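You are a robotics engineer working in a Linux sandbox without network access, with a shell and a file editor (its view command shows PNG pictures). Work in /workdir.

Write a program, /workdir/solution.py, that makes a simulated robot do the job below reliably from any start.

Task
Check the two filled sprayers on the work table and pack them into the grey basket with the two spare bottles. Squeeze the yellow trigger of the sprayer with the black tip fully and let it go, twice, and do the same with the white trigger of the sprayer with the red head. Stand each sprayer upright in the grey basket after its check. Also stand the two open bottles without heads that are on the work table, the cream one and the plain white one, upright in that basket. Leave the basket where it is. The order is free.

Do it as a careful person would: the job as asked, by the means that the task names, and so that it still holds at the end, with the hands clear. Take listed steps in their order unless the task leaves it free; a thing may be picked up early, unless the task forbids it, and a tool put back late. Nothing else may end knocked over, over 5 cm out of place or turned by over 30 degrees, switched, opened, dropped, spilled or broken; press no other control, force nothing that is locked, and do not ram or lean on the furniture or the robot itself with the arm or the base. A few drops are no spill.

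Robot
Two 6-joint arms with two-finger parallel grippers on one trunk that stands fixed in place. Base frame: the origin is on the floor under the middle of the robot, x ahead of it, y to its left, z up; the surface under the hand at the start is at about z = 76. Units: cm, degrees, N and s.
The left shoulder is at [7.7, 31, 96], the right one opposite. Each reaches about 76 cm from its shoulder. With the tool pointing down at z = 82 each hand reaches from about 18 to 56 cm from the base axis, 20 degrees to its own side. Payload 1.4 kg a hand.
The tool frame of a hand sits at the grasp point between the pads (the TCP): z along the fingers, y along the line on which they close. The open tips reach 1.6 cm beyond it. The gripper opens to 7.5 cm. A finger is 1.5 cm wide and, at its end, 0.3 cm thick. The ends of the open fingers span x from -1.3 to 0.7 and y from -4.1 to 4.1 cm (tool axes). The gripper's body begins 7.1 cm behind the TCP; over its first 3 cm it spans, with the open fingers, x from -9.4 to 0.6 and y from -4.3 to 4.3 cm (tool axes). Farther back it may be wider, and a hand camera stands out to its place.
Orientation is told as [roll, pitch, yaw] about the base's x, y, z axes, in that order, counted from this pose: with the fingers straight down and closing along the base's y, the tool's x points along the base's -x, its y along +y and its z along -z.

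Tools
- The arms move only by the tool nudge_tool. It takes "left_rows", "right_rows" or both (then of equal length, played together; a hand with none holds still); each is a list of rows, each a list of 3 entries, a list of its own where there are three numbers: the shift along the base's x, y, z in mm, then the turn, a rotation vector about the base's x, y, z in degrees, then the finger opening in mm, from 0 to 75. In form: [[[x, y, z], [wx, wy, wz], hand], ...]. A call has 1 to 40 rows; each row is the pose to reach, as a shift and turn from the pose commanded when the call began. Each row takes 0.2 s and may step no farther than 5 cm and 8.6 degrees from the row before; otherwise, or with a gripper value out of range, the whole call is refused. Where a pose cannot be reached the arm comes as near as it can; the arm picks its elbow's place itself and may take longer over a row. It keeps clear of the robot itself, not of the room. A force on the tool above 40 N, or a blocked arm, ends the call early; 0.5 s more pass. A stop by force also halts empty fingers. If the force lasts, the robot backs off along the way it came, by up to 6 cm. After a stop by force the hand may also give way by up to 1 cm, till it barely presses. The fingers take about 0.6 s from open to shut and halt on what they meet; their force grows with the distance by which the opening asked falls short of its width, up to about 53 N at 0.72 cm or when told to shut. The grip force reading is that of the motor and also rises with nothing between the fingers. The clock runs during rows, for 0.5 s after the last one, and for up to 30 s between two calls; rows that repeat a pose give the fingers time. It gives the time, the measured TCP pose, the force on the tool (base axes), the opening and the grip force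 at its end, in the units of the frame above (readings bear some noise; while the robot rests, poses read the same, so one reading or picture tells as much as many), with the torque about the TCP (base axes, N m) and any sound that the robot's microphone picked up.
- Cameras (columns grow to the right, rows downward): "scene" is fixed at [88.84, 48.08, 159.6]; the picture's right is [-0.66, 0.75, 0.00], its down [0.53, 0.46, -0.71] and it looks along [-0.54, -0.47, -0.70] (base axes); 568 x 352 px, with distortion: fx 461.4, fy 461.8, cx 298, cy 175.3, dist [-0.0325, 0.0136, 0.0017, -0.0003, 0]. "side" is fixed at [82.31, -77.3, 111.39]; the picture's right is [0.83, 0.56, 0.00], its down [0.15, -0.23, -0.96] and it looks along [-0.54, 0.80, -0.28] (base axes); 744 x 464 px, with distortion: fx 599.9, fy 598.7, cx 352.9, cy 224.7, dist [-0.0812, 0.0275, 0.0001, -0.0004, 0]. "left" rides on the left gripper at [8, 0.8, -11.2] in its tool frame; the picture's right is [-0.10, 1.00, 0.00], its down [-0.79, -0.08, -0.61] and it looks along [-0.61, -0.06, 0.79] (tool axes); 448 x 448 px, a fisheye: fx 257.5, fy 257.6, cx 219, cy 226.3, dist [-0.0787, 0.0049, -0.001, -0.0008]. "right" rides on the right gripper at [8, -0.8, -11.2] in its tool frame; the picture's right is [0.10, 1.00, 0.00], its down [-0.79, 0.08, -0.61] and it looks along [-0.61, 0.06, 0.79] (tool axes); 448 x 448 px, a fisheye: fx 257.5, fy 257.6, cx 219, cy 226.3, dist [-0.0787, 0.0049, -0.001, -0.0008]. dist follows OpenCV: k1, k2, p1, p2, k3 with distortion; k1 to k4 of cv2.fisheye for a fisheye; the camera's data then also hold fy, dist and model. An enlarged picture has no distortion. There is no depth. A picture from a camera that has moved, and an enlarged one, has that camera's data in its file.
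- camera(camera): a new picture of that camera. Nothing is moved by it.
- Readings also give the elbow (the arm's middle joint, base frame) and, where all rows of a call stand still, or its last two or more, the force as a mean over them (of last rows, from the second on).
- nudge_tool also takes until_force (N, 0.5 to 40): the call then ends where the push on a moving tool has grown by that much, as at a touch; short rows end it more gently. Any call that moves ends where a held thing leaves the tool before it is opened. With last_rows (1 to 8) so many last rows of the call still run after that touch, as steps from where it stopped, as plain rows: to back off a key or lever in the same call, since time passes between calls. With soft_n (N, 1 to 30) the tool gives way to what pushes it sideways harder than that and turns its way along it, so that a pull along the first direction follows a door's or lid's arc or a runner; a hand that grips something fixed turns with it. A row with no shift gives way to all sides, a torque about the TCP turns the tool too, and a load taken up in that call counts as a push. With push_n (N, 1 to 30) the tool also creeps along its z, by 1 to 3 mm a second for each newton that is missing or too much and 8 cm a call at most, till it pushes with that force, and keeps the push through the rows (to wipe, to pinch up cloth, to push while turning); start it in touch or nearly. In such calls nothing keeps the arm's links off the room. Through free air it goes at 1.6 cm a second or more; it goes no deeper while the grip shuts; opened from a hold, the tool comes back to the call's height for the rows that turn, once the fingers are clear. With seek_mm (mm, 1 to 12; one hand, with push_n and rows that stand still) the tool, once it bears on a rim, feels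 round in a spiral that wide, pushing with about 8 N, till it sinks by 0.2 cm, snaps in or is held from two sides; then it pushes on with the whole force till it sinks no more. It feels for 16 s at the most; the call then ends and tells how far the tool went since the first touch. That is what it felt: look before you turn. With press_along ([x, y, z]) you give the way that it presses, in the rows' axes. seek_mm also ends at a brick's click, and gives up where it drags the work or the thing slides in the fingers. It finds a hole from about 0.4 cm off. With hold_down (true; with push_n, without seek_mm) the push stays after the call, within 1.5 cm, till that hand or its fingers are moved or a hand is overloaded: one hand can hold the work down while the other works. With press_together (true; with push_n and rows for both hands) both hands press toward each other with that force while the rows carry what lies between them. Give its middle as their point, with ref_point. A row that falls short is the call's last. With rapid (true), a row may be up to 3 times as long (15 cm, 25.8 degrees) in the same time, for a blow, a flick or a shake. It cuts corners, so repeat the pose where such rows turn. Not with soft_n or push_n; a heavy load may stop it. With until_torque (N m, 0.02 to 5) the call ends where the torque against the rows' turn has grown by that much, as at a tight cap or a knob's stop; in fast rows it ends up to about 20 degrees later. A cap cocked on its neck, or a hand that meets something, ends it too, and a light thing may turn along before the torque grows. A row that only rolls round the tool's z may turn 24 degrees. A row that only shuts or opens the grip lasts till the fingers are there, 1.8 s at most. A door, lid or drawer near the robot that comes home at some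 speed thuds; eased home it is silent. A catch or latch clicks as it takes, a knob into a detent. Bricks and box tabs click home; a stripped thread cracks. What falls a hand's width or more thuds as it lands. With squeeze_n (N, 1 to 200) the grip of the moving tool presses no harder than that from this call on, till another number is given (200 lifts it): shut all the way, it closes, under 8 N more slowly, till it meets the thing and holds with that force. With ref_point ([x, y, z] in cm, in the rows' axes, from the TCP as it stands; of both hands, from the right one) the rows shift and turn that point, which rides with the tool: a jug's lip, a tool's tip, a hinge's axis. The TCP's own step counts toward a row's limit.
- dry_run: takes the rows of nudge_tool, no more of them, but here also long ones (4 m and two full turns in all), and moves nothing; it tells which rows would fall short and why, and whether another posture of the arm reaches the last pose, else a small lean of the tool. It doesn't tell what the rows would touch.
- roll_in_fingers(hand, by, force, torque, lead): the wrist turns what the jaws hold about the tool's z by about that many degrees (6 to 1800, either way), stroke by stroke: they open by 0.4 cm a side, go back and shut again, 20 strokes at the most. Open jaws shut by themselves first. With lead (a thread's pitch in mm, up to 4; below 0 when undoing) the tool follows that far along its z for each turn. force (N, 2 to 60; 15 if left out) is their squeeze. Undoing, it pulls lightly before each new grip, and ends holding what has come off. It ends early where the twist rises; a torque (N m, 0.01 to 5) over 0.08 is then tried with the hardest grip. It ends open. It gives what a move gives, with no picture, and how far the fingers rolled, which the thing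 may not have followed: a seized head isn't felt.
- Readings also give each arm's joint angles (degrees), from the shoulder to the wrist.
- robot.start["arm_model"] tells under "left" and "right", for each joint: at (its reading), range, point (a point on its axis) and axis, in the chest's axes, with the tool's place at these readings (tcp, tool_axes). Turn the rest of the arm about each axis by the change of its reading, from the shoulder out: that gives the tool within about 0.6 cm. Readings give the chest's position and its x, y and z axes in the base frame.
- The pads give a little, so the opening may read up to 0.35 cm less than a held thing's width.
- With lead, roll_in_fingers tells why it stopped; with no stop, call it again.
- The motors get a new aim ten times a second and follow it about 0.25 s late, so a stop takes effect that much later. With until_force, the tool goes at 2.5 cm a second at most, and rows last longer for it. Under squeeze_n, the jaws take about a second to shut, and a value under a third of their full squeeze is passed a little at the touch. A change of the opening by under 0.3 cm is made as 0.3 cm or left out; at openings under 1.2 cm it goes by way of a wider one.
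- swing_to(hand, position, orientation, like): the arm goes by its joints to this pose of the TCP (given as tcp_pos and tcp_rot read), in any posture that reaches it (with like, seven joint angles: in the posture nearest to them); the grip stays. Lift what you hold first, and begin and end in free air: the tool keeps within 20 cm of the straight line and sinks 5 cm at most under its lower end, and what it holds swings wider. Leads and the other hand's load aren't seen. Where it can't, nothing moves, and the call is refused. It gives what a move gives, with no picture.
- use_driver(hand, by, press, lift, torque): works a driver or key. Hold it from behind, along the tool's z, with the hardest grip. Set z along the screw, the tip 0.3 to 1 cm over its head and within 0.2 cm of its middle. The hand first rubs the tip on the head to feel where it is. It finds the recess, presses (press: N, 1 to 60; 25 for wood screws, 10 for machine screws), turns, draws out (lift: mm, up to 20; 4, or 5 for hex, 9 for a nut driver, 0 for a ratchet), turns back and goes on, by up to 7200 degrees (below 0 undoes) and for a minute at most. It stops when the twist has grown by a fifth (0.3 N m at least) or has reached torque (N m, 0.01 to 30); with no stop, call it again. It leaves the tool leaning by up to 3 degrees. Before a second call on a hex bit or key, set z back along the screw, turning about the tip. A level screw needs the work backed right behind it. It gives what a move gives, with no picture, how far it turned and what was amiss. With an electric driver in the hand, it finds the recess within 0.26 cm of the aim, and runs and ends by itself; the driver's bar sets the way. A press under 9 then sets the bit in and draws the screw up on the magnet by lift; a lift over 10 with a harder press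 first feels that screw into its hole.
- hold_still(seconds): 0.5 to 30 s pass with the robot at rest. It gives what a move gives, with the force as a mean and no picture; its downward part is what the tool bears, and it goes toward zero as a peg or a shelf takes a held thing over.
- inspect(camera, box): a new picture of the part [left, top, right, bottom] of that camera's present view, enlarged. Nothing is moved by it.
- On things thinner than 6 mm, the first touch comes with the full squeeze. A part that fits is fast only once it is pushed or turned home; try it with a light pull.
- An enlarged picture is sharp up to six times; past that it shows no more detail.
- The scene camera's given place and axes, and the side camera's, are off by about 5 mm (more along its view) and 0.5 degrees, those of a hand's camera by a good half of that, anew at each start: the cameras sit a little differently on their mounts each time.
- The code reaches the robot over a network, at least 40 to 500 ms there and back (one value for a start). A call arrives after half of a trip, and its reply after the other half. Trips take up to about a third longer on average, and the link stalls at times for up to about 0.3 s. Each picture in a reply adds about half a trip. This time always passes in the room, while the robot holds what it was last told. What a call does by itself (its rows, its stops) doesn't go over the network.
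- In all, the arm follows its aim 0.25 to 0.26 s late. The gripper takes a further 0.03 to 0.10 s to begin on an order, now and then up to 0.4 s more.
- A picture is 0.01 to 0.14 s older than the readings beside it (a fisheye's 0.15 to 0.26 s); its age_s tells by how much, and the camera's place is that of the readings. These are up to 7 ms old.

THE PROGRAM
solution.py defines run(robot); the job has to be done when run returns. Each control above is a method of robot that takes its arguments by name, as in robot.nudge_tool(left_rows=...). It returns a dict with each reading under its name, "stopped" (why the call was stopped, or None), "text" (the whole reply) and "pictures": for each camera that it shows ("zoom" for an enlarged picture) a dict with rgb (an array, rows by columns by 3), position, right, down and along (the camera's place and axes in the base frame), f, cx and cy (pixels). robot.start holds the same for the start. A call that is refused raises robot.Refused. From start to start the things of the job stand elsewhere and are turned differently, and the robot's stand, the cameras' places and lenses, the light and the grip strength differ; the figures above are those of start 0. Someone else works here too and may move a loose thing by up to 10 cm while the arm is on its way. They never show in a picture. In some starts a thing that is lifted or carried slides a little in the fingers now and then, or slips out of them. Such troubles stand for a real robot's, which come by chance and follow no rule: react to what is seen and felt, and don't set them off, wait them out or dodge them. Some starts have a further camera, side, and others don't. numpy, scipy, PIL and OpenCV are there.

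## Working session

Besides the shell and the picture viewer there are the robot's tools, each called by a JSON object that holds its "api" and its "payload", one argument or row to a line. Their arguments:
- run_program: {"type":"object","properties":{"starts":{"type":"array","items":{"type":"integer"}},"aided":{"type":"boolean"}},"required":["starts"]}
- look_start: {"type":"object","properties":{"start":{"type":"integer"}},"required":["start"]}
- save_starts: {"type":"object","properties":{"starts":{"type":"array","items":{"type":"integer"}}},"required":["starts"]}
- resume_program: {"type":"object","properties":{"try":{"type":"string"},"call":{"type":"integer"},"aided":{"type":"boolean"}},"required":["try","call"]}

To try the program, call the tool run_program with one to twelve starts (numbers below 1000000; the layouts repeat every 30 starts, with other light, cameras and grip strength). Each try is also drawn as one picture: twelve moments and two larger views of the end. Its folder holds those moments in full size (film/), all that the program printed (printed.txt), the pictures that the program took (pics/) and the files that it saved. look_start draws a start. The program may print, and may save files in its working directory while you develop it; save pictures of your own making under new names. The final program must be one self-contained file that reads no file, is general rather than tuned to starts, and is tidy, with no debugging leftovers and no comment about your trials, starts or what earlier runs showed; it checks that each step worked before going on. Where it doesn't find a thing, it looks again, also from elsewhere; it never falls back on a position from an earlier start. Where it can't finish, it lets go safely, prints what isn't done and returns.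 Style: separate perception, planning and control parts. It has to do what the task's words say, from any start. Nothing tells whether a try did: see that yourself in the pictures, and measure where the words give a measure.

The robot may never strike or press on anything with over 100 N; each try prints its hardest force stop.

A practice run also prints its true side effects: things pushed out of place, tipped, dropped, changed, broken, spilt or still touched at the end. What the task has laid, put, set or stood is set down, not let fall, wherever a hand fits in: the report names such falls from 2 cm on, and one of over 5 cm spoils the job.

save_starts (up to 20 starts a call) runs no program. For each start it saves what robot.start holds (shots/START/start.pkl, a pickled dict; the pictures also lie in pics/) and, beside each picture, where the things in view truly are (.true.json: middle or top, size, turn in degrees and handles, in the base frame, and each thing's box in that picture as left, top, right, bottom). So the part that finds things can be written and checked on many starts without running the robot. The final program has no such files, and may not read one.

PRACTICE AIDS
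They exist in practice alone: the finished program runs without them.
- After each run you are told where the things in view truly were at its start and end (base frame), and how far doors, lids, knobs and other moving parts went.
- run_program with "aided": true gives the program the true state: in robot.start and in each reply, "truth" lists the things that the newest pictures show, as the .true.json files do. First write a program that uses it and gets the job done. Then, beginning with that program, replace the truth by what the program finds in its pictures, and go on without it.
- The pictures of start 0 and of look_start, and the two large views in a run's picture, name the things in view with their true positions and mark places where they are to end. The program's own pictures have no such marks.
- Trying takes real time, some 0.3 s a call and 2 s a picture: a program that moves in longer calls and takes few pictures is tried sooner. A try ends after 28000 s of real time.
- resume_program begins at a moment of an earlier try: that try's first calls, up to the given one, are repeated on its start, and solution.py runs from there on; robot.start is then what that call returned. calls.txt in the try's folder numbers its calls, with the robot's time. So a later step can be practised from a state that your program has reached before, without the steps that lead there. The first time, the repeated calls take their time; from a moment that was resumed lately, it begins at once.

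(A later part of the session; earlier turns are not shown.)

```bash
cd /workdir && cat src/p2_perception.py
```

```text
# ---------------------------------------------------------------------------
# Perception: outlines of the known shapes are searched for and fitted to edges
# ---------------------------------------------------------------------------

WORK_AREA = (np.array([22.0, -54.0]), np.array([82.0, 54.0]))


def sigmoid(x):
    return 0.5 + 0.5 * np.tanh(x / 2)


def camera_pose(data):
    axes = np.column_stack([data["right"], data["down"], data["along"]])
    return pose(Rotation.from_matrix(axes).as_matrix(), data["position"])


class Camera(Frame):
    """A lens at a pose; hand is the frame that it rides on, if any."""

    def __init__(self, data, hand=None):
        super().__init__(camera_pose(data))
        self.hand = hand
        self.attach(hand)
        self.nominal = self.T.copy()
        self.focal = np.array([data["f"], data.get("fy", data["f"])])
        self.centre = np.array([data["cx"], data["cy"]])
        self.fisheye = data.get("model") == "fisheye"
        self.dist = np.r_[data.get("dist", []), np.zeros(5)][:5]
        self.wood = None

    def to_pixels(self, local):
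        x, y, z = np.moveaxis(local, -1, 0)
        k = self.dist
        if self.fisheye:
            r = np.hypot(x, y)
            angle = np.minimum(np.arctan2(r, z), 1.4)
            a2 = angle * angle
            gain = angle * (1 + a2 * (k[0] + a2 * (k[1] + a2 * (k[2] + a2 * k[3])))) / (r + 1e-9)
            u, v = x * gain, y * gain
        else:
            depth = np.maximum(z, 0.6 * np.hypot(x, y) + 1e-9)
            x, y = x / depth, y / depth
            r2 = x * x + y * y
            gain = 1 + r2 * (k[0] + r2 * (k[1] + r2 * k[4]))
            u = x * gain + 2 * k[2] * x * y + k[3] * (r2 + 2 * x * x)
            v = y * gain + k[2] * (r2 + 2 * y * y) + 2 * k[3] * x * y
        return np.stack([u, v], -1) * self.focal + self.centre

    def project(self, points):
        return self.to_pixels(transform(inverse(self.world()), points))

    def position(self):
        return self.world()[:3, 3]


class Picture:
    """One picture, as colour features and as maps of how much each pixel looks like each tone."""

    def __init__(self, camera, rgb):
        self.camera = camera
        self.rgb = rgb  # DEV
        self.size = np.array(rgb.shape[1::-1])
        smooth = np.moveaxis(cv2.GaussianBlur(rgb.astype(np.float32), (0, 0), 0.8), -1, 0)
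        r, g, b = np.log(smooth + 8)
        light = (r + g + b) / 3
        self.features = np.dstack([0.5 * light, r - b, 1.2 * (r - g)])
        r, g, b = np.log(smooth + 3)
        rows, columns = np.indices(rgb.shape[:2])
        self.blind = np.zeros(rgb.shape[:2], bool)
        if camera.fisheye:
            radius = np.hypot(columns - camera.centre[0], rows - camera.centre[1])
            self.blind = radius > 0.88 * camera.focal[0]
        self.blind[:3] = self.blind[-3:] = self.blind[:, :3] = self.blind[:, -3:] = True
        if camera.wood is None:
            camera.wood = self._table_colour(r - g, g - b)
        redness, yellowness = r - g - camera.wood[0], g - b - camera.wood[1]
        red = sigmoid((redness - 0.42) / 0.08)
        yellow = sigmoid((yellowness - 3 * redness - 0.55) / 0.12) * sigmoid((yellowness + 0.1) / 0.1)
        plain = sigmoid((-0.36 - redness - yellowness) / 0.07) * (1 - red)
        dark = sigmoid((np.percentile(light, 80) - 1.25 - light) / 0.12)
        in_shade = 0.65 * dark if camera.fisheye else 0.0
        self.tones = np.stack([plain * (1 - dark), *np.maximum([plain, red, yellow], in_shade),
                               dark * (1 - red)])
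        self.sketches = {}

    def _table_colour(self, redness, yellowness):
        grid = np.mgrid[36:80:0.5, -36:50:0.5, TABLE_Z:TABLE_Z + 1].reshape(3, -1).T
        at = self.index(self.camera.project(grid))
        colours = np.c_[redness[at], yellowness[at]][~self.blind[at]]
        warmth = colours.sum(1)
        return np.median(colours[warmth > 0.7 * np.percentile(warmth, 90)], axis=0)

    def index(self, pixels):
        at = np.clip(pixels + 0.5, 0, self.size - 1).astype(np.intp)
        return at[..., 1], at[..., 0]

    def sketch(self, owner, pieces=(), balls=()):
        """Note how far away owner is at each pixel that it covers."""
        eye = self.camera.position()
        shapes = []
        for piece in pieces:
            outline = cv2.convexHull(np.round(self.camera.project(piece)).astype(np.int32))
            shapes.append((np.linalg.norm(piece.mean(0) - eye), outline, piece.mean(0)))
        for *centre, radius in balls:
            distance = np.linalg.norm(centre - eye)
            size = int(self.camera.focal[0] * (radius + 0.7) / max(distance, radius + 1))
            u, v = np.round(self.camera.project(centre)).astype(int)
            circle = cv2.ellipse2Poly((int(u), int(v)), (size, size), 0, 0, 360, 30)
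            shapes.append((distance - radius, circle, centre))
        depth = np.full(self.blind.shape, np.inf, np.float32)
        ahead = self.camera.world()[:3, 2]
        for distance, outline, centre in sorted(shapes, key=lambda shape: -shape[0]):
            if unit(centre - eye) @ ahead > 0.3:
                cv2.fillConvexPoly(depth, outline, float(distance))
        self.sketches[owner] = cv2.erode(depth, np.ones((5, 5)))

    def free_depth(self, thing):
        """Up to what distance the view of thing is free, at each pixel."""
        depth = np.where(self.blind, 0, np.inf).astype(np.float32)
        for owner, other in self.sketches.items():
            if owner is not thing:
                depth = np.minimum(depth, other)
        return depth


class Outline:
    """Points along the outline of a shape as seen from one camera, with outward normals."""

    def __init__(self, parts, T, camera, spacing):
        eye = camera.position()
        clouds = [transform(T, part.points) for part in parts]
        ahead = unit(np.vstack(clouds).mean(0) - eye)
        across = unit(np.cross(ahead, [0.3, 0.2, 1.0]))
        axes = np.array([across, np.cross(ahead, across), ahead])

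        def flatten(points):
            local = (points - eye) @ axes.T
            return local[:, :2] / np.maximum(local[:, 2:], 0.5)

        loops = [cloud[cv2.convexHull(np.float32(1000 * flatten(cloud)), returnPoints=False)[:, 0]]
                 for cloud in clouds]
        points, tangents, owner = [], [], []
        for k, loop in enumerate(loops):
            sides = np.roll(loop, -1, 0) - loop
            seen_length = np.linalg.norm(np.cross(sides, unit(loop - eye)), axis=1) + 1e-9
            along = np.r_[0, np.cumsum(seen_length)]
            marks = np.arange(spacing / 2, along[-1], spacing)
            i = np.searchsorted(along, marks) - 1
            points.append(loop[i] + sides[i] * ((marks - along[i]) / seen_length[i])[:, None])
            tangents.append(sides[i])
            owner.append(np.full(len(i), k))
        points, tangents, owner = np.vstack(points), np.vstack(tangents), np.concatenate(owner)
        layers = np.array([part.layer for part in parts])[owner]
        flat, keep = flatten(points), np.ones(len(points), bool)
        for k, loop in enumerate(loops):
            corners = flatten(loop)
            sides = np.roll(corners, -1, 0) - corners
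            outward = unit(np.c_[sides[:, 1], -sides[:, 0]])
            beyond = (flat @ outward.T - (corners * outward).sum(1)).max(1)
            keep &= (beyond > 1 / camera.focal[0]) | (owner == k) | (layers > parts[k].layer)
        self.points = points[keep]
        self.normals = unit(np.cross(tangents[keep], self.points - eye))
        self.tones = np.array([part.tone for part in parts])[owner[keep]]
        self.weights = np.array([part.weight for part in parts])[owner[keep]]


def evidence(picture, outline, free, placements, slack):
    """Compare the picture with the outline at many placements (maps into camera axes).

    Returns, for each, the support found and the share of the outline that is in view.
    """
    camera = picture.camera
    distance = np.linalg.norm(outline.points - camera.position(), axis=1)
    step = outline.normals * np.maximum(slack, 1.6 * distance / camera.focal[0])[:, None]
    turns, shifts = np.swapaxes(placements[:, :3, :3], 1, 2), placements[:, None, :3, 3]
    local = (outline.points - step) @ turns + shifts
    inner = picture.index(camera.to_pixels(local))
    outer = picture.index(camera.to_pixels((outline.points + step) @ turns + shifts))
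    reach = np.linalg.norm(local, axis=-1) - 2.0
    seen = ((free[inner] > reach) & (free[outer] > reach)) * outline.weights
    like_inner = picture.tones[(outline.tones,) + inner]
    like_outer = picture.tones[(outline.tones,) + outer]
    contrast = np.linalg.norm(picture.features[inner] - picture.features[outer], axis=-1)
    stands_out = np.maximum(1 - like_outer, 0.7 * np.clip((contrast - 0.03) / 0.1, 0, 1))
    support = like_inner * stands_out - 0.6 * (1 - like_inner)
    total = max(outline.weights.sum(), 1e-6)
    return (support * seen).sum(-1) / total, seen.sum(-1) / total


def match(pictures, thing, parts=None, T=None, slack=0.25):
    """How well thing fits at its pose (at most 1), and how many whole outlines that rests on."""
    support = seen = 0.0
    for picture in pictures:
        camera = picture.camera
        outline = Outline(parts or thing.parts, thing.world() if T is None else T, camera, 0.5)
        found = evidence(picture, outline, picture.free_depth(thing),
                         inverse(camera.world())[None], slack)
        support, seen = support + found[0][0], seen + found[1][0]
    return support / max(seen, 0.05), seen


def scan(pictures, thing, parts, poses, slack, spacing):
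    """The support that all pictures give to each of many poses that differ by a shift."""
    total = np.zeros(len(poses))
    keys = np.c_[np.floor(poses[:, :2, 3] / 8), np.round(poses[:, :2, :3].reshape(-1, 6), 3)]
    _, tile_of = np.unique(keys + 0.0, axis=0, return_inverse=True)
    for picture in pictures:
        free, to_camera = picture.free_depth(thing), inverse(picture.camera.world())
        for tile in range(tile_of.max() + 1):
            members = np.flatnonzero(tile_of.ravel() == tile)
            middle = pose(poses[members[0], :3, :3], poses[members, :3, 3].mean(0))
            outline = Outline(parts, middle, picture.camera, spacing)
            placements = to_camera @ poses[members] @ inverse(middle)
            total[members] += evidence(picture, outline, free, placements, slack)[0]
    return total


def table_poses(low, high, step, headings=(0.0,)):
    xs, ys = (np.arange(low[k], high[k] + step / 2, step) for k in (0, 1))
    spots = np.stack(np.meshgrid(xs, ys), -1).reshape(-1, 2)
    poses = np.repeat([on_table(0, 0, heading) for heading in headings], len(spots), axis=0)
    poses[:, :2, 3] = np.tile(spots, (len(headings), 1))
    return poses


def poses_near(T, reach, step, turns=(0.0,)):
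    return table_poses(T[:2, 3] - reach, T[:2, 3] + reach, step, heading_of(T) + np.radians(turns))


def peaks(poses, scores, count, apart):
    best = []
    for i in np.argsort(-scores):
        if all(np.linalg.norm(poses[i, :3, 3] - T[:3, 3]) > apart for T in best):
            best.append(poses[i])
            if len(best) == count:
                break
    return best


def search_basket(pictures, basket):
    rim = basket.parts[1:2]
    poses = table_poses(WORK_AREA[0] + [6, 30], WORK_AREA[1] - [8, 30], 1.5,
                        np.radians(np.arange(0, 180, 7.5)))
    poses = np.concatenate([poses_near(T, 1.5, 0.5, np.arange(-6, 7, 2)) for T in
                            peaks(poses, scan(pictures, basket, rim, poses, 0.9, 2.5), 3, 3.0)])
    return poses[scan(pictures, basket, basket.parts, poses, 0.35, 1.2).argmax()]


def search_bottle(pictures, bottle, others, low, high):
    """The best upright pose between the corners low and high that is clear of the others."""
    round_parts = bottle.parts[:3]
    poses = table_poses(low, high, 1.0)
    for other in others:
        if isinstance(other, Bottle):
            poses = poses[np.linalg.norm(poses[:, :3, 3] - other.position(), axis=1) > 8.0]
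        else:
            poses = poses[other.distance(poses[:, :3, 3] + 6.5 * UP) > 3.0]
    if not len(poses):
        return None
    candidates = []
    for T in peaks(poses, scan(pictures, bottle, round_parts, poses, 0.6, 1.2), 5, 4.0):
        near = poses_near(T, 1.0, 0.25)
        T = near[scan(pictures, bottle, round_parts, near, 0.25, 0.7).argmax()]
        if bottle.has_head:
            near = poses_near(T, 0.3, 0.3, np.arange(0, 360, 10))
            heads = scan(pictures, bottle, bottle.parts[2:], near, 0.3, 0.5)
            T = near[heads.argmax()]
        fit, seen = match(pictures, bottle, T=T)
        candidates.append((fit * seen + (heads.max() if bottle.has_head else 0), T))
    return max(candidates, key=lambda candidate: candidate[0])[1]


def find_edges(picture, points, normals, tones, reach):
    """Along each normal, the offset in pixels to the likeliest edge, its weight, and
    how the offset depends on the point's position."""
    camera = picture.camera
    pixels = camera.project(points)
    slopes = np.stack([(camera.project(points + 0.01 * axis) - pixels) / 0.01
                       for axis in np.eye(3)], -1)
    tangents = np.cross(normals, points - camera.position())
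    along = unit(np.einsum("nij,nj->ni", slopes, tangents))
    outward = np.c_[along[:, 1], -along[:, 0]]
    outward *= np.sign(np.einsum("ni,nij,nj->n", outward, slopes, normals))[:, None]
    steps = np.arange(-reach - 2, reach + 3)
    line = pixels[:, None] + outward[:, None] * steps[None, :, None]
    profile = sum(cv2.remap(picture.features, np.float32(line + side * along[:, None]), None,
                            cv2.INTER_LINEAR) for side in (-1.2, 0, 1.2)) / 3
    strength = np.linalg.norm(profile[:, 2:] - profile[:, :-2], axis=-1)
    before, here, after = strength[:, :-2], strength[:, 1:-1], strength[:, 2:]
    like = picture.tones[(tones[:, None],) + picture.index(line)]
    plausible = 0.15 + like[:, :-4] * (1.3 - 0.6 * like[:, 4:])
    score = (np.minimum(here, 0.2 + 0.1 * here) * (here >= before) * (here >= after) * plausible
             * np.exp(-0.5 * (steps[2:-2] / (0.7 * reach)) ** 2))
    best = (np.arange(len(points)), score.argmax(1))
    bend = np.minimum(before[best] - 2 * here[best] + after[best], -1e-6)
    offsets = steps[2:-2][best[1]] + np.clip(0.5 * (before[best] - after[best]) / bend, -0.5, 0.5)
    weights = (np.clip((here[best] - 0.015) / 0.08, 0, 1) * np.minimum(plausible[best], 1)
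               * (score[best] > 0))
    return offsets, weights, np.einsum("ni,nij->nj", outward, slopes)


def adjust(measure, spreads, reaches, expected=None):
    """Move the frames in spreads until the measured edge offsets vanish, as far as is likely.

    measure(reach) yields (thing, camera, points, offsets, weights, slopes).
    expected gives the likeliest pose of frames that have already been moved from it.
    """
    frames = list(spreads)
    sigma = block_diag(*spreads.values())
    moved = np.linalg.pinv(sigma) @ np.concatenate(
        [frame.step_from((expected or {}).get(frame, frame.T)) for frame in frames])
    for reach in reaches:
        rows, offsets, weights = [], [], []
        for thing, camera, points, offset, weight, slopes in measure(reach):
            block = np.zeros((len(points), len(sigma)))
            for k, frame in enumerate(frames):
                sign = (frame in thing.chain()) - (frame in camera.chain())
                if sign:
                    T = frame.world()
                    lever = np.cross(points - transform(T, frame.pivot), slopes)
                    block[:, 6 * k:6 * k + 6] = sign * np.c_[slopes @ T[:3, :3], lever @ T[:3, :3]]
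            rows.append(block @ sigma)
            offsets.append(offset)
            weights.append(weight)
        if not rows:
            return
        J, offsets, weights = np.vstack(rows), np.concatenate(offsets), np.concatenate(weights)
        step = np.zeros(len(sigma))
        for scale in np.array([1.0, 0.6, 0.4, 0.3, 0.3]) * reach:
            weighted = J.T * (weights / (1 + ((offsets - J @ step) / scale) ** 2))
            step = np.linalg.solve(weighted @ J + np.eye(len(sigma)), weighted @ offsets - moved)
        moved += step
        for frame, change in zip(frames, (sigma @ step).reshape(-1, 6)):
            frame.T = frame.T @ nudges(change[None], frame.pivot)[0]


def fit_outlines(pictures, things, spreads, reaches, expected=None):
    """Fit the outlines of things to all pictures at once."""
    free = {(picture, thing): picture.free_depth(thing) for picture in pictures for thing in things}

    def measure(reach):
        for (picture, thing), depth in free.items():
            camera = picture.camera
            distance = np.linalg.norm(thing.position() + 10 * UP - camera.position())
            outline = Outline(thing.parts, thing.world(), camera,
                              max(0.25, 4 * distance / camera.focal[0]))
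            at = picture.index(camera.project(outline.points))
            seen = depth[at] > np.linalg.norm(outline.points - camera.position(), axis=1) - 2.0
            if seen.sum() > 5:
                points = outline.points[seen]
                offsets, weights, slopes = find_edges(picture, points, outline.normals[seen],
                                                      outline.tones[seen], reach)
                yield thing, camera, points, offsets, weights * outline.weights[seen] / 3, slopes

    adjust(measure, spreads, reaches, expected)


def fit_camera_mount(picture, width):
    """Correct where a hand's camera sits on its hand, from the outline of the open fingers."""
    camera = picture.camera
    side = np.repeat(np.arange(9), [4, 6, 6, 3, 1, 6, 5, 4, 4])
    share = np.concatenate([(np.arange(n) + 0.5) / n for n in np.bincount(side)])[:, None]

    def measure(reach):
        for sign in (1, -1):
            corners = transform(camera.hand.world(),
                                (FINGER_OUTLINE + [0, width / 2, 0]) * [1, sign, 1])
            tangents = corners[side + 1] - corners[side]
            points = corners[side] + tangents * share
            normals = sign * unit(np.cross(tangents, points - camera.position()))
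            offsets, weights, slopes = find_edges(picture, points, normals,
                                                  np.full(len(side), DARK), reach)
            yield camera.hand, camera, points, offsets, 2 * weights, slopes

    adjust(measure, {camera: spread(0.3, 0.25)}, (14, 10, 7, 5, 3, 2, 2))


def aim_hand(picture, things, limit):
    """Turn the hand's frame about its camera, by up to limit degrees, to bring things into line."""
    camera = picture.camera
    pans = np.radians(np.arange(-limit, limit + 0.1, 1.0))
    rolls = np.radians(np.arange(-limit, limit + 0.1, limit / 3))
    turns = np.tile(np.eye(4), (len(pans) ** 2 * len(rolls), 1, 1))
    turns[:, :3, :3] = turn(list(itertools.product(pans, pans, rolls)))
    placements = turns @ inverse(camera.world())
    total = sum(evidence(picture, Outline(thing.parts[:3], thing.world(), camera, 1.5),
                         picture.free_depth(thing), placements, 0.8)[0]
                * (2 if isinstance(thing, Basket) else 1) for thing in things)
    camera.hand.T = camera.hand.T @ camera.T @ inverse(turns[total.argmax()]) @ inverse(camera.T)


def shake(frame, sigma, pictures, things, rng=np.random.default_rng(0)):
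    """Try many poses of frame, up to a few sigma off, and go on from the one that fits best."""
    steps, centre = rng.normal(size=(900, 6)), np.zeros(6)
    start = frame.world()
    views = [(picture, thing, picture.free_depth(thing),
              Outline(thing.parts, thing.world(), picture.camera, 0.12 * thing.radius))
             for picture in pictures for thing in things
             if (frame in thing.chain()) != (frame in picture.camera.chain())]
    views = [view for view in views
             if evidence(view[0], view[3], view[2], inverse(view[0].camera.world())[None], 0.3)[1] > 0.15]
    for size in (1.2, 0.7, 0.4, 0.2):
        tries = np.vstack([centre, centre + size * steps])
        moves = start @ nudges(tries @ sigma.T, frame.pivot) @ inverse(start)
        scores = -0.008 * (tries ** 2).sum(1)
        for picture, thing, free, outline in views:
            placements = inverse(picture.camera.world()) @ (moves if frame in thing.chain() else inverse(moves))
            distance = np.linalg.norm(thing.position() + 10 * UP - picture.camera.position())
            scores += evidence(picture, outline, free, placements, 0.4 * size)[0] * min(1, 25 / distance)
        centre = tries[np.argsort(-scores)[:5]].mean(0)
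    frame.T = frame.T @ nudges(centre[None] @ sigma.T, frame.pivot)[0]
```

```bash
cd /workdir && cat src/p2b_scene.py
```

```text
def quality(pictures, thing):
    """How well the pictures bear out a thing's pose, head and all, and how much of it they see."""
    fit, seen = match(pictures, thing, slack=0.35)
    if thing.has_head:
        head_fit, head_seen = match(pictures, thing, thing.parts[2:], slack=0.3)
        if head_seen > 0.3:
            fit = min(fit, head_fit + 0.1)
    return fit, seen


def agreement(picture, things):
    """How well a picture bears out all the things in it."""
    fits, seen = np.array([match([picture], thing) for thing in things]).reshape(-1, 2).T
    return fits @ seen / max(seen.sum(), 0.6)


def trigger_angle(picture, sprayer):
    angles = np.arange(-4, TRIGGER_TRAVEL + 5, 2)
    fits = [match([picture], sprayer, trigger_parts(sprayer.trim, angle), slack=0.15) for angle in angles]
    return angles[np.argmax([fit * seen for fit, seen in fits])]


class Scene:
    """What is known about the things, the hands and the cameras."""

    def __init__(self, start):
        self.basket = Basket()
        self.sprayers = [Sprayer("sprayer with the red head", RED, GREY, RED),
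                         Sprayer("sprayer with the black tip", GREY, YELLOW, DARK)]
        self.bottles = self.sprayers + [Bottle("first open bottle"), Bottle("second open bottle")]
        self.things = [self.basket] + self.bottles
        self.arms = {name: Arm(name) for name in HANDS}
        self.note(start)
        self.cameras = {name: Camera(data, self.arms[name].hand if name in HANDS else None)
                        for name, data in start["pictures"].items()}
        for name, arm in self.arms.items():
            fit_camera_mount(Picture(self.cameras[name], start["pictures"][name]["rgb"]), arm.width)
            self.cameras[name].wood = None

    def note(self, reply):
        for name, arm in self.arms.items():
            axes = Rotation.from_euler("xyz", reply[name + "_tcp_rot"], degrees=True).as_matrix()
            arm.move_to(pose(axes @ TOOL_DOWN, reply[name + "_tcp_pos"]))
            arm.width = reply[name + "_grip_width"]

    def known(self):
        return [thing for thing in self.things if thing.found]

    def layout(self):
        """The poses of the things that stand."""
        return {thing: thing.T for thing in self.known() if thing.parent is None}

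    def other(self, arm):
        return next(other for other in self.arms.values() if other is not arm)

    def packed(self):
        return [bottle for bottle in self.bottles if self.basket.found and bottle in self.layout()
                and self.basket.holds(bottle.position())]

    def develop(self, shots):
        """Pictures from what the cameras returned, by camera name."""
        for name, arm in self.arms.items():
            if name in shots:
                arm.move_to(camera_pose(shots[name]) @ inverse(self.cameras[name].nominal))
        pictures = [Picture(self.cameras[name], data["rgb"]) for name, data in shots.items()]
        self.sketch(pictures)
        return pictures

    def sketch(self, pictures):
        for picture in pictures:
            picture.sketches = {}
            for arm in self.arms.values():
                if picture.camera.hand is arm.hand:
                    picture.sketch(arm, [transform(arm.tool(), piece)
                                         for piece in gripper_pieces(arm.width)])
                else:
                    picture.sketch(arm, balls=arm.balls())
            for thing in self.known():
                picture.sketch(thing, [transform(thing.world(), piece) for piece in thing.pieces()])

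    def detect(self, pictures, thing, area=WORK_AREA, least=0.4):
        """Search an area for thing, and adopt the best pose if it fits at least that well."""
        if thing is self.basket:
            T = search_basket(pictures, thing)
        else:
            others = [other for other in self.layout() if other is not thing]
            T = search_bottle(pictures, thing, others, *area)
        if T is None:
            return False
        before, thing.T = thing.T, T
        fit_outlines(pictures, [thing], {thing: table_spread(0.5, 5)}, (4, 3))
        fit, seen = quality(pictures, thing)
        print("   detect", thing.name, np.round(thing.position(), 1), round(fit, 2), round(seen, 2))  # DEV
        if fit < least or seen < 0.35:
            thing.T = before
            return False
        thing.found = True
        self.sketch(pictures)
        return True

    def review(self, pictures):
        """Search anew for standing things that don't look as expected. True if one was moved."""
        moved = False
        for thing, T in self.layout().items():
            fit, seen = quality(pictures, thing)
            print(f" {fit:.2f}/{seen:.1f}", end="")  # DEV
            if seen > 0.3 and fit < 0.55:
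                area = (T[:2, 3] - 13, T[:2, 3] + 13)
                if self.detect(pictures, thing, area, max(0.4, fit + (0.1 if seen > 1.2 else 0.25))):
                    moved = True
                elif fit < 0.1 and seen > 0.8:
                    thing.found = False
        print()  # DEV
        return moved

    def hand_views(self, pictures):
        return [(arm, picture) for arm in self.arms.values() for picture in pictures
                if picture.camera.hand is arm.hand]

    def learn(self, pictures):
        for arm, picture in self.hand_views(pictures):
            print(f"   agree {arm.name[0]} {agreement(picture, self.layout()):.2f} step", np.round(arm.hand.step_from(arm.errors(arm.reading.T[None])[0]) * [1, 1, 1, 57, 57, 57], 1))  # DEV
            if agreement(picture, self.layout()) > 0.4:
                arm.learn()
            arm.move_to(arm.reading.T)

    def survey(self, pictures):
        """Find what is missing, and bring all cameras into line with each other."""
        fixed = [picture for picture in pictures if picture.camera.hand is None]
        self.review(fixed)
        expected = {camera: camera.nominal for camera in self.cameras.values() if camera.hand is None}
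        expected.update({arm.hand: arm.hand.T for arm in self.arms.values()})
        for views in (fixed, pictures):
            for thing in self.things:
                if not thing.found:
                    self.detect(views, thing)
            for arm, picture in self.hand_views(pictures):
                if self.known() and agreement(picture, self.known()) < 0.45:
                    aim_hand(picture, self.known(), 9)
            self.align(pictures, (12, 8, 5, 3), expected)
            self.review(pictures)
        self.align(pictures, (5, 3, 2, 2), expected)
        self.learn(pictures)
        if "driver" in globals().get("DEV", ()): dev_draw(DEV["driver"], pictures)  # DEV

    def align(self, pictures, reaches, expected):
        spreads = {thing: table_spread(1.0, 8) for thing in self.layout()}
        spreads.update({picture.camera: spread(0.4, 0.4) for picture in pictures
                        if picture.camera.hand is None})
        spreads.update({arm.hand: arm.doubt() for arm, _ in self.hand_views(pictures)})
        self.sketch(pictures)
        fit_outlines(pictures, self.known(), spreads, reaches, expected)
        self.sketch(pictures)

    def refine(self, pictures, touched):
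        """Fit the hands, what they hold and the standing things to new pictures."""
        loose = {arm.load: spread((0.5, 0.15, 0.7), (2, 5, 3)) for arm in self.arms.values() if arm.load}
        for arm, _ in self.hand_views(pictures):
            arm.move_to(arm.reading.T)
            loose[arm.hand] = arm.doubt()
        expected = {frame: frame.T for frame in loose}
        for frame, sigma in loose.items():
            shake(frame, sigma, pictures, self.known())
            self.sketch(pictures)
        if len(pictures) > 1:
            standing = {thing: table_spread(0.7 if thing is touched else 0.15, 3 if thing.has_head else 0.5)
                        for thing in self.layout()}
        else:
            standing = {thing: table_spread(0.7 if thing is touched else 0.15, 0.3) for thing in self.layout()
                        if np.linalg.norm((thing.position() - pictures[0].camera.position())[:2]) < 22}
        fit_outlines(pictures, self.known(), {**standing, **loose}, (9, 6, 4, 3, 3), expected)
        self.sketch(pictures)

    def update(self, pictures, touched=None):
        """Take in new pictures. With the fixed cameras, things that were moved are found again."""
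        fixed = [picture for picture in pictures if picture.camera.hand is None]
        self.review(fixed)
        self.refine(pictures, touched)
        if fixed and self.review(pictures):
            self.refine(pictures, touched)
        self.learn(pictures)
```

```bash
cd /workdir && cat src/p3_planning.py
```

```text
# ---------------------------------------------------------------------------
# Planning: grips, places in the basket, and paths that keep clear
# ---------------------------------------------------------------------------

ROOMY = 2.0        # clearance beyond which more is no better
TIGHT = 0.3        # the least clearance that is accepted
STANDOFF = 5.0     # how far the hand keeps back along its fingers before and after a grip
HOVER = 2.2        # how high a bottle is lifted to move it over the table
OVER_RIM = 11.3    # how high a bottle is lifted to go into the basket
# Spots in the basket's frame: spread over its floor, and crowded to one end.
PATTERNS = np.array([[[-8.9, -4.8], [-3.0, 4.8], [3.0, -4.8], [8.9, 4.8]],
                     [[-8.9, -4.8], [-4.6, 4.8], [1.7, -4.8], [6.0, 4.8]]])
SWINGS = np.arange(-90, 91, 15)

BODY_BALLS = np.array([[2.8 * np.cos(a), 2.8 * np.sin(a), 1.3, 1.4] for a in np.arange(8) * np.pi / 4]
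                      + [[0, 0, 5.6, 4.7]])
NECK_BALLS = np.array([[0, 0, 11.0, 2.1], [0, 0, 14.2, 1.8]])
HEAD_BALLS = np.array([[-2.4, 0, 18.0, 1.6], [0.6, 0, 18.2, 2.0], [4.0, 0, 19.7, 1.7],
                       [4.2, 0, 14.8, 1.7]])

Transfer = collections.namedtuple("Transfer", "score arm bottle grip start target")


def backed(tools, distance=STANDOFF):
    return tools @ pose(position=(0, 0, -distance))


def upper_balls(bottle):
    return np.vstack([NECK_BALLS, HEAD_BALLS]) if bottle.has_head else NECK_BALLS


def load_balls(bottle, T):
    """The balls of a bottle that has the pose T in the tool's frame."""
    return carried(T[None], np.vstack([BODY_BALLS, upper_balls(bottle)]))[0]


def gaps(balls, others):
    """The least gap between each set of balls and the other balls."""
    apart = np.linalg.norm(balls[:, :, None, :3] - others[..., None, :, :3], axis=-1)
    return (apart - balls[:, :, None, 3] - others[..., None, :, 3]).min((1, 2))


class Space:
    """The room that one arm has among things at given poses."""

    def __init__(self, scene, arm, layout, without=None):
        self.arm = arm
        self.layout = {thing: T for thing, T in layout.items() if thing is not without}
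        other = scene.other(arm)
        self.other_arm = other.gripper_balls(rest_pose(other)[None], FULL_WIDTH)[0, 10::3] + [0, 0, 0, 3]

    def margins(self, tools, load=None):
        """The room at each tool pose; load gives, for each, the balls of what is carried."""
        room, links = self.arm.postures(tools, 0.5 if load is None else 1.5)
        result = np.minimum(room, 5.0)
        some = room > -0.5
        if not some.any():
            return result
        hand = self.arm.gripper_balls(tools[some], FULL_WIDTH if load is None else 3.5)
        x, y, z, r = np.moveaxis(hand, -1, 0)
        floor = TABLE_Z + np.clip(np.abs(y) - 46, 0, 8)
        limits = [(z - r - floor).min(1), gaps(hand[:, -1:], links[some, :4])]
        if load is not None:
            hand = np.concatenate([hand, load[some]], 1)
        x, y, z, r = np.moveaxis(hand, -1, 0)
        mount = np.hypot(np.hypot(x - self.arm.base[0], np.abs(y) - abs(self.arm.base[1])),
                         np.maximum(z - 98, 0)) - 7.0
        limits.append((np.minimum(mount, np.maximum(x - 11, z - 92)) - r).min(1))
        balls = np.concatenate([hand, links[some, 5:]], 1)
        limits.append(gaps(balls[:, 10::2], self.other_arm) - 2.0)
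        clear = np.full(balls.shape[:2], np.inf)
        for thing, T in self.layout.items():
            near = ((np.linalg.norm(balls[..., :2] - T[:2, 3], axis=-1) < thing.radius + 10)
                    & (balls[..., 2] < TABLE_Z + 31))
            clear[near] = np.minimum(clear[near], thing.distance(balls[near][:, :3], T) - balls[near][:, 3])
        result[some] = np.min(limits + [clear.min(1), result[some]], axis=0)
        return result


def rest_pose(arm):
    """Out of the other arm's way, with the hand's camera looking over the table."""
    return pose(tool_axes(32, -8 * arm.side), (27.0, 29.0 * arm.side, 111.0))


def viewpoints(arm):
    """High tool poses from which the hand's camera sees other parts of the table."""
    return [pose(tool_axes(pitch, heading * arm.side), (x, y * arm.side, 109.0))
            for x, y, pitch, heading in ((38, 12, 35, -25), (46, 32, 40, 0), (30, 42, 20, 20))]


def route(space, start, goal, load=None, rng=np.random.default_rng(0)):
    """Tool poses whose straight joins lead from start to goal and keep clear, or None.

    load gives the balls of what is carried, in tool axes.
    """
    def margins(tools):
        return space.margins(tools, None if load is None else carried(tools, load))

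    ends = margins(np.array([start, goal])) - 0.3

    def crowding(A, B, steps):
        """How much each straight way falls short of the room wanted; infinite if it is barred."""
        tools = between(A, B, np.linspace(0, 1, steps)).reshape(-1, 4, 4)
        possible = np.minimum(ends[0] + 0.12 * separation(tools, start),
                              ends[1] + 0.12 * separation(tools, goal))
        room = margins(tools)
        lack = np.maximum(np.minimum(possible, 3.0) - room, 0)
        return np.where(room < np.minimum(possible, 0.5), np.inf, lack ** 2).reshape(-1, steps).mean(1)

    def cheapest(poses, first, second, steps):
        A, B = poses[first], poses[second]
        costs = np.full((len(poses), len(poses)), np.inf)
        costs[first, second] = 2.0 + (separation(A, B) + 0.1) * (1 + 4 * crowding(A, B, steps))
        previous = dijkstra(costs, directed=False, indices=0, return_predecessors=True)[1]
        chain = [len(poses) - 1]
        while chain[-1] > 0:
            chain.append(previous[chain[-1]])
        return poses[chain[::-1]] if chain[-1] == 0 else None

    if crowding(start[None], goal[None], 50)[0] < 0.01:
        return [goal]
    for count in (250, 700):
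        vias = detours(start, goal, load is None, rng, 4 * count)
        poses = np.concatenate([[start], vias[margins(vias) > 0.8][:count], [goal]])
        linked = np.argsort(np.argsort(separation(poses[:, None], poses), axis=1), axis=1) <= 9
        linked[0] = linked[-1] = True
        path = cheapest(poses, *np.nonzero(np.triu(linked | linked.T, 1)), 8)
        if path is not None:
            path = cheapest(path, *np.triu_indices(len(path), 1), 50)
        if path is not None:
            return path[1:]
    return None


def cut_short(path, distance):
    """The poses of path after its first, without the given distance at its end."""
    path = list(path)
    while len(path) > 1:
        length = separation(path[-2], path[-1])
        if length > distance:
            return path[1:-1] + [between(path[-1][None], path[-2][None], np.array([distance / length]))[0, 0]]
        distance -= length
        path.pop()
    return []


def detours(start, goal, may_lean, rng, count):
    """Random poses around the way from start to goal; a carried bottle stays upright in them."""
    places, vias = (between(start[None], goal[None], np.clip(rng.uniform(-0.3, 1.3, count), 0, 1))[0]
                    for _ in range(2))
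    size = rng.uniform(0.1, 1, (count, 1))
    vias[:, :3, 3] = places[:, :3, 3] + rng.uniform([-16, -16, -8], [16, 16, 20], (count, 3)) * size
    if not may_lean:
        vias[:, 2, 3] = np.maximum(vias[:, 2, 3], min(start[2, 3], goal[2, 3]))
    turns = turn(rng.uniform(-1.2, 1.2, (count, 1)) * size * UP)
    if may_lean:
        turns = turns @ turn(rng.uniform(-0.6, 0.6, (count, 1)) * size * vias[:, :3, 1])
    vias[:, :3, :3] = turns @ vias[:, :3, :3]
    return vias


def grips_for(bottle):
    """Tool poses in the bottle's frame, and what speaks against each.

    An open bottle is taken by its neck, a sprayer by the flat sides of its head.
    """
    if bottle.has_head:
        ways = [(pitch, heading, (along, 0, 18.4), against) for pitch in range(5, 76, 5)
                for heading, along, against in ((0, 0.8, 0.0), (180, 1.5, 0.15))]
    else:
        ways = [(pitch, 0, (0, 0, height), against) for pitch in range(15, 66, 10)
                for height, against in ((12.8, 0.0), (14.2, 0.3))]
    return (np.array([pose(tool_axes(pitch, heading), at) for pitch, heading, at, _ in ways]),
            np.array([against + 0.004 * abs(pitch - 40) for pitch, _, _, against in ways]))


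def stances(arm, spot, grips):
    """Poses of a bottle at spot that swing each grip to either side of straight out."""
    headings = np.radians(arm.bearing(spot) + SWINGS) - np.arctan2(-grips[:, 0, 1], grips[:, 1, 1])[:, None]
    poses = np.tile(pose(position=spot), headings.shape + (1, 1))
    poses[..., :3, :3] = turn(headings.reshape(-1, 1) * UP).reshape(headings.shape + (3, 3))
    return poses


def strain(arm, tools):
    """What speaks against tool poses: a wrist turned aside and an arm stretched out."""
    out = (tools[..., :3, 3] - arm.base) * [1, 1, 0]
    ahead = np.cross(tools[..., :3, 1], UP)
    aside = np.arccos(np.clip((unit(out) * unit(ahead)).sum(-1), -1, 1))
    return 0.25 * aside + 0.01 * np.maximum(np.linalg.norm(out, axis=-1) - 40, 0)


def grip_margins(space, bottle, poses, grips, lift):
    """The room for taking up or setting down a bottle at each of poses (grips by stances)."""
    tools = (poses @ grips[:, None]).reshape(-1, 4, 4)
    load = carried(poses.reshape(-1, 4, 4), upper_balls(bottle))
    result = np.full(len(tools), ROOMY)
    for height in (lift, None, 0.0, lift / 2):
        some = result > 0
        if some.any():
            result[some] = np.minimum(result[some], (
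                space.margins(backed(tools[some])) if height is None else
                space.margins(raised(tools[some], height), load[some] + [0, 0, height, 0]) if height else
                np.minimum(space.margins(tools[some]), space.margins(tools[some], load[some]))))
    return (result - strain(space.arm, tools) * (result > 0) * result / ROOMY).reshape(poses.shape[:2])


def best_stances(space, bottle, spot, grips, lift):
    """For each grip, the score and the pose of the best way to stand the bottle at spot."""
    poses = stances(space.arm, spot, grips)
    scores = grip_margins(space, bottle, poses, grips, lift)
    return scores.max(1), poses[np.arange(len(grips)), scores.argmax(1)]


def pick_options(space, bottle, T, grips):
    """For each grip, the score and the bottle's pose; an open bottle is alike all round."""
    if not bottle.has_head:
        return best_stances(space, bottle, T[:3, 3], grips, HOVER)
    poses = np.tile(T, (len(grips), 1, 1))
    return grip_margins(space, bottle, poses[:, None], grips, HOVER)[:, 0], poses


def squeeze_grips():
    """Tool poses in a sprayer's frame with one fingertip on the trigger and one behind the collar."""
    grips = []
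    for pitch, heading in itertools.product((72, 68, 64), (90, -90)):
        R = tool_axes(pitch, heading)
        square = pose(R, [1.5, 0.2 * np.sign(heading), 15.1] - R @ [-0.4, 0, 1.6])
        grips.append(pose(turn(UP * np.radians(4) * np.sign(heading))) @ square)
    return np.array(grips)


def squeeze_options(space, poses):
    """The score of each squeeze grip at each pose of the sprayer."""
    tools = (poses[:, None] @ squeeze_grips()).reshape(-1, 4, 4)
    margins = np.minimum(space.margins(tools), space.margins(backed(tools, 3.0)) + 0.5)
    scores = np.minimum(margins, ROOMY) - 1.5 * strain(space.arm, tools)
    return scores.reshape(len(poses), -1) - np.repeat([0.0, 0.2, 0.5], 2)


def plan_squeeze(scene, sprayer):
    """The score, arm and grip of the best way to squeeze a sprayer where it stands."""
    options = []
    for arm in scene.arms.values():
        scores = squeeze_options(Space(scene, arm, scene.layout(), sprayer), sprayer.T[None])[0]
        options.append((scores.max(), arm, squeeze_grips()[scores.argmax()]))
    return max(options, key=lambda option: option[0])


def plan_turn(scene, sprayer, wanted):
    """A transfer that stands a sprayer nearby, turned so that wanted(space, poses) scores well."""
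    grips, against = grips_for(sprayer)
    best = None
    for arm in scene.arms.values():
        space = Space(scene, arm, scene.layout(), sprayer)
        picks = pick_options(space, sprayer, sprayer.T, grips)[0]
        if picks.max() < TIGHT:
            continue
        targets = np.array([shifted(sprayer.T, (ahead, 0, 0)) @ pose(turn(UP * angle))
                            for ahead in (0, 3, 6) for angle in np.radians(range(-105, 106, 15))])
        body = carried(targets, BODY_BALLS[-1:])[:, 0]
        free = np.min([thing.distance(body[:, :3], T) - body[:, 3] for thing, T in space.layout.items()], 0)
        uses = np.minimum(wanted(space, targets), np.where(body[:, 0] > body[0, 0], free - 1, ROOMY))
        places = grip_margins(space, sprayer, np.tile(targets, (len(grips), 1, 1, 1)), grips, HOVER)
        scores = (np.minimum(np.minimum(places, picks[:, None]), uses) - against[:, None]
                  - 0.01 * separation(targets, sprayer.T))
        g, t = np.unravel_index(scores.argmax(), scores.shape)
        if best is None or scores[g, t] > best.score:
            best = Transfer(scores[g, t], arm, sprayer, grips[g], sprayer.T, targets[t])
    return best


def arrangements(scene):
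    """Sets of spots in the basket for the bottles still to come, around those that are in it.

    Each set comes with the least gap that it leaves between bottles; the widest is first.
    """
    basket = scene.basket
    taken = [transform(inverse(basket.T), bottle.position())[:2] for bottle in scene.packed()]
    far_end = np.copysign(1, basket.T[0, 0])
    ways = []
    for pattern, mirror in itertools.product(PATTERNS, (1, -1)):
        spots = pattern * [far_end, mirror]
        for place in taken:
            spots = np.delete(spots, np.linalg.norm(spots - place, axis=1).argmin(), axis=0)
        for _ in range(40):
            apart = spots[:, None] - np.vstack([spots] + taken)
            distances = np.linalg.norm(apart, axis=-1)
            spots = spots + 0.3 * (unit(apart) * np.maximum(10.5 - distances, 0)[..., None]).sum(1)
            spots += 0.6 * (np.clip(spots, PATTERNS[0, 0], PATTERNS[0, -1]) - spots)
        ways.append((distances[distances > 0].min() - BOTTLE_WIDTH,
                     transform(basket.T, np.c_[spots, np.full(len(spots), BASKET_FLOOR[2])])))
    return sorted(ways, key=lambda way: -way[0])


def packing_options(scene, layout, bottle, spots):
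    """The best transfer of a bottle to each of spots. A sprayer may have to be turned first."""
    grips, against = grips_for(bottle)
    best = [None] * len(spots)
    for arm in scene.arms.values():
        if np.linalg.norm((layout[bottle][:3, 3] - arm.base)[:2]) > 72:
            continue
        space = Space(scene, arm, layout, bottle)
        picks, starts = pick_options(space, bottle, layout[bottle], grips)
        if picks.max() < 0:
            continue
        turned = (picks < 0.7) & bottle.has_head & (grips[:, 0, 2] > 0)
        picks = np.where(turned, ROOMY, picks)
        usable = np.flatnonzero(picks > 0)
        for k, spot in enumerate(spots):
            places, targets = best_stances(space, bottle, spot, grips[usable], OVER_RIM)
            scores = np.minimum(picks[usable], places) - against[usable]
            i = np.argmax(np.where(turned[usable], scores / 2.5, scores))
            g = usable[i]
            option = Transfer(scores[i], arm, bottle, grips[g], None if turned[g] else starts[g], targets[i])
            if places[i] > TIGHT and (best[k] is None or merit([option]) > merit([best[k]])):
                best[k] = option
    return best


def merit(transfers):
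    """How good a series of transfers is; its tightest step counts most, and turning a sprayer costs."""
    scores = [transfer.score for transfer in transfers]
    turns = sum(transfer.start is None for transfer in transfers)
    return min(scores) + 0.2 * (np.mean(scores) - ROOMY) - 0.6 * turns


def plan_packing(scene, bottles, breadth=5):
    """Transfers for as many of bottles as can be, in the order that leaves the most room."""
    def promise(plan):
        done, _, free = plan
        return merit(done) - 0.05 * max((np.linalg.norm(spot[:2] - [6, 0]) for spot in free), default=0)

    best, best_rank = [], (0, 0.0)
    for gap, spots in arrangements(scene):
        if best_rank >= (len(bottles), gap):
            break
        plans = [([], scene.layout(), list(spots))]
        for _ in bottles:
            longer = [(done + [transfer], {**layout, bottle: transfer.target}, free[:k] + free[k + 1:])
                      for done, layout, free in plans for bottle in bottles
                      if all(transfer.bottle is not bottle for transfer in done)
                      for k, transfer in enumerate(packing_options(scene, layout, bottle, free)) if transfer]
            plans = sorted(longer, key=promise, reverse=True)[:breadth] or plans
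        for done, _, _ in plans:
            if done and (len(done), merit(done) - max(1.6 - gap, 0)) > best_rank:
                best, best_rank = done, (len(done), merit(done) - max(1.6 - gap, 0))
    return best


def plan_place(scene, arm, planned):
    """The pose in the basket for the arm's load as it now hangs, near the planned one if it can be."""
    space = Space(scene, arm, scene.layout())
    options = []
    for gap, spots in arrangements(scene):
        for spot in spots:
            scores, targets = best_stances(space, arm.load, spot, inverse(arm.load.T)[None], OVER_RIM)
            if min(scores[0], gap) > 0:
                options.append((min(scores[0], gap) - np.linalg.norm(spot - planned[:3, 3]), targets[0]))
    return max(options, key=lambda option: option[0])[1] if options else None
```

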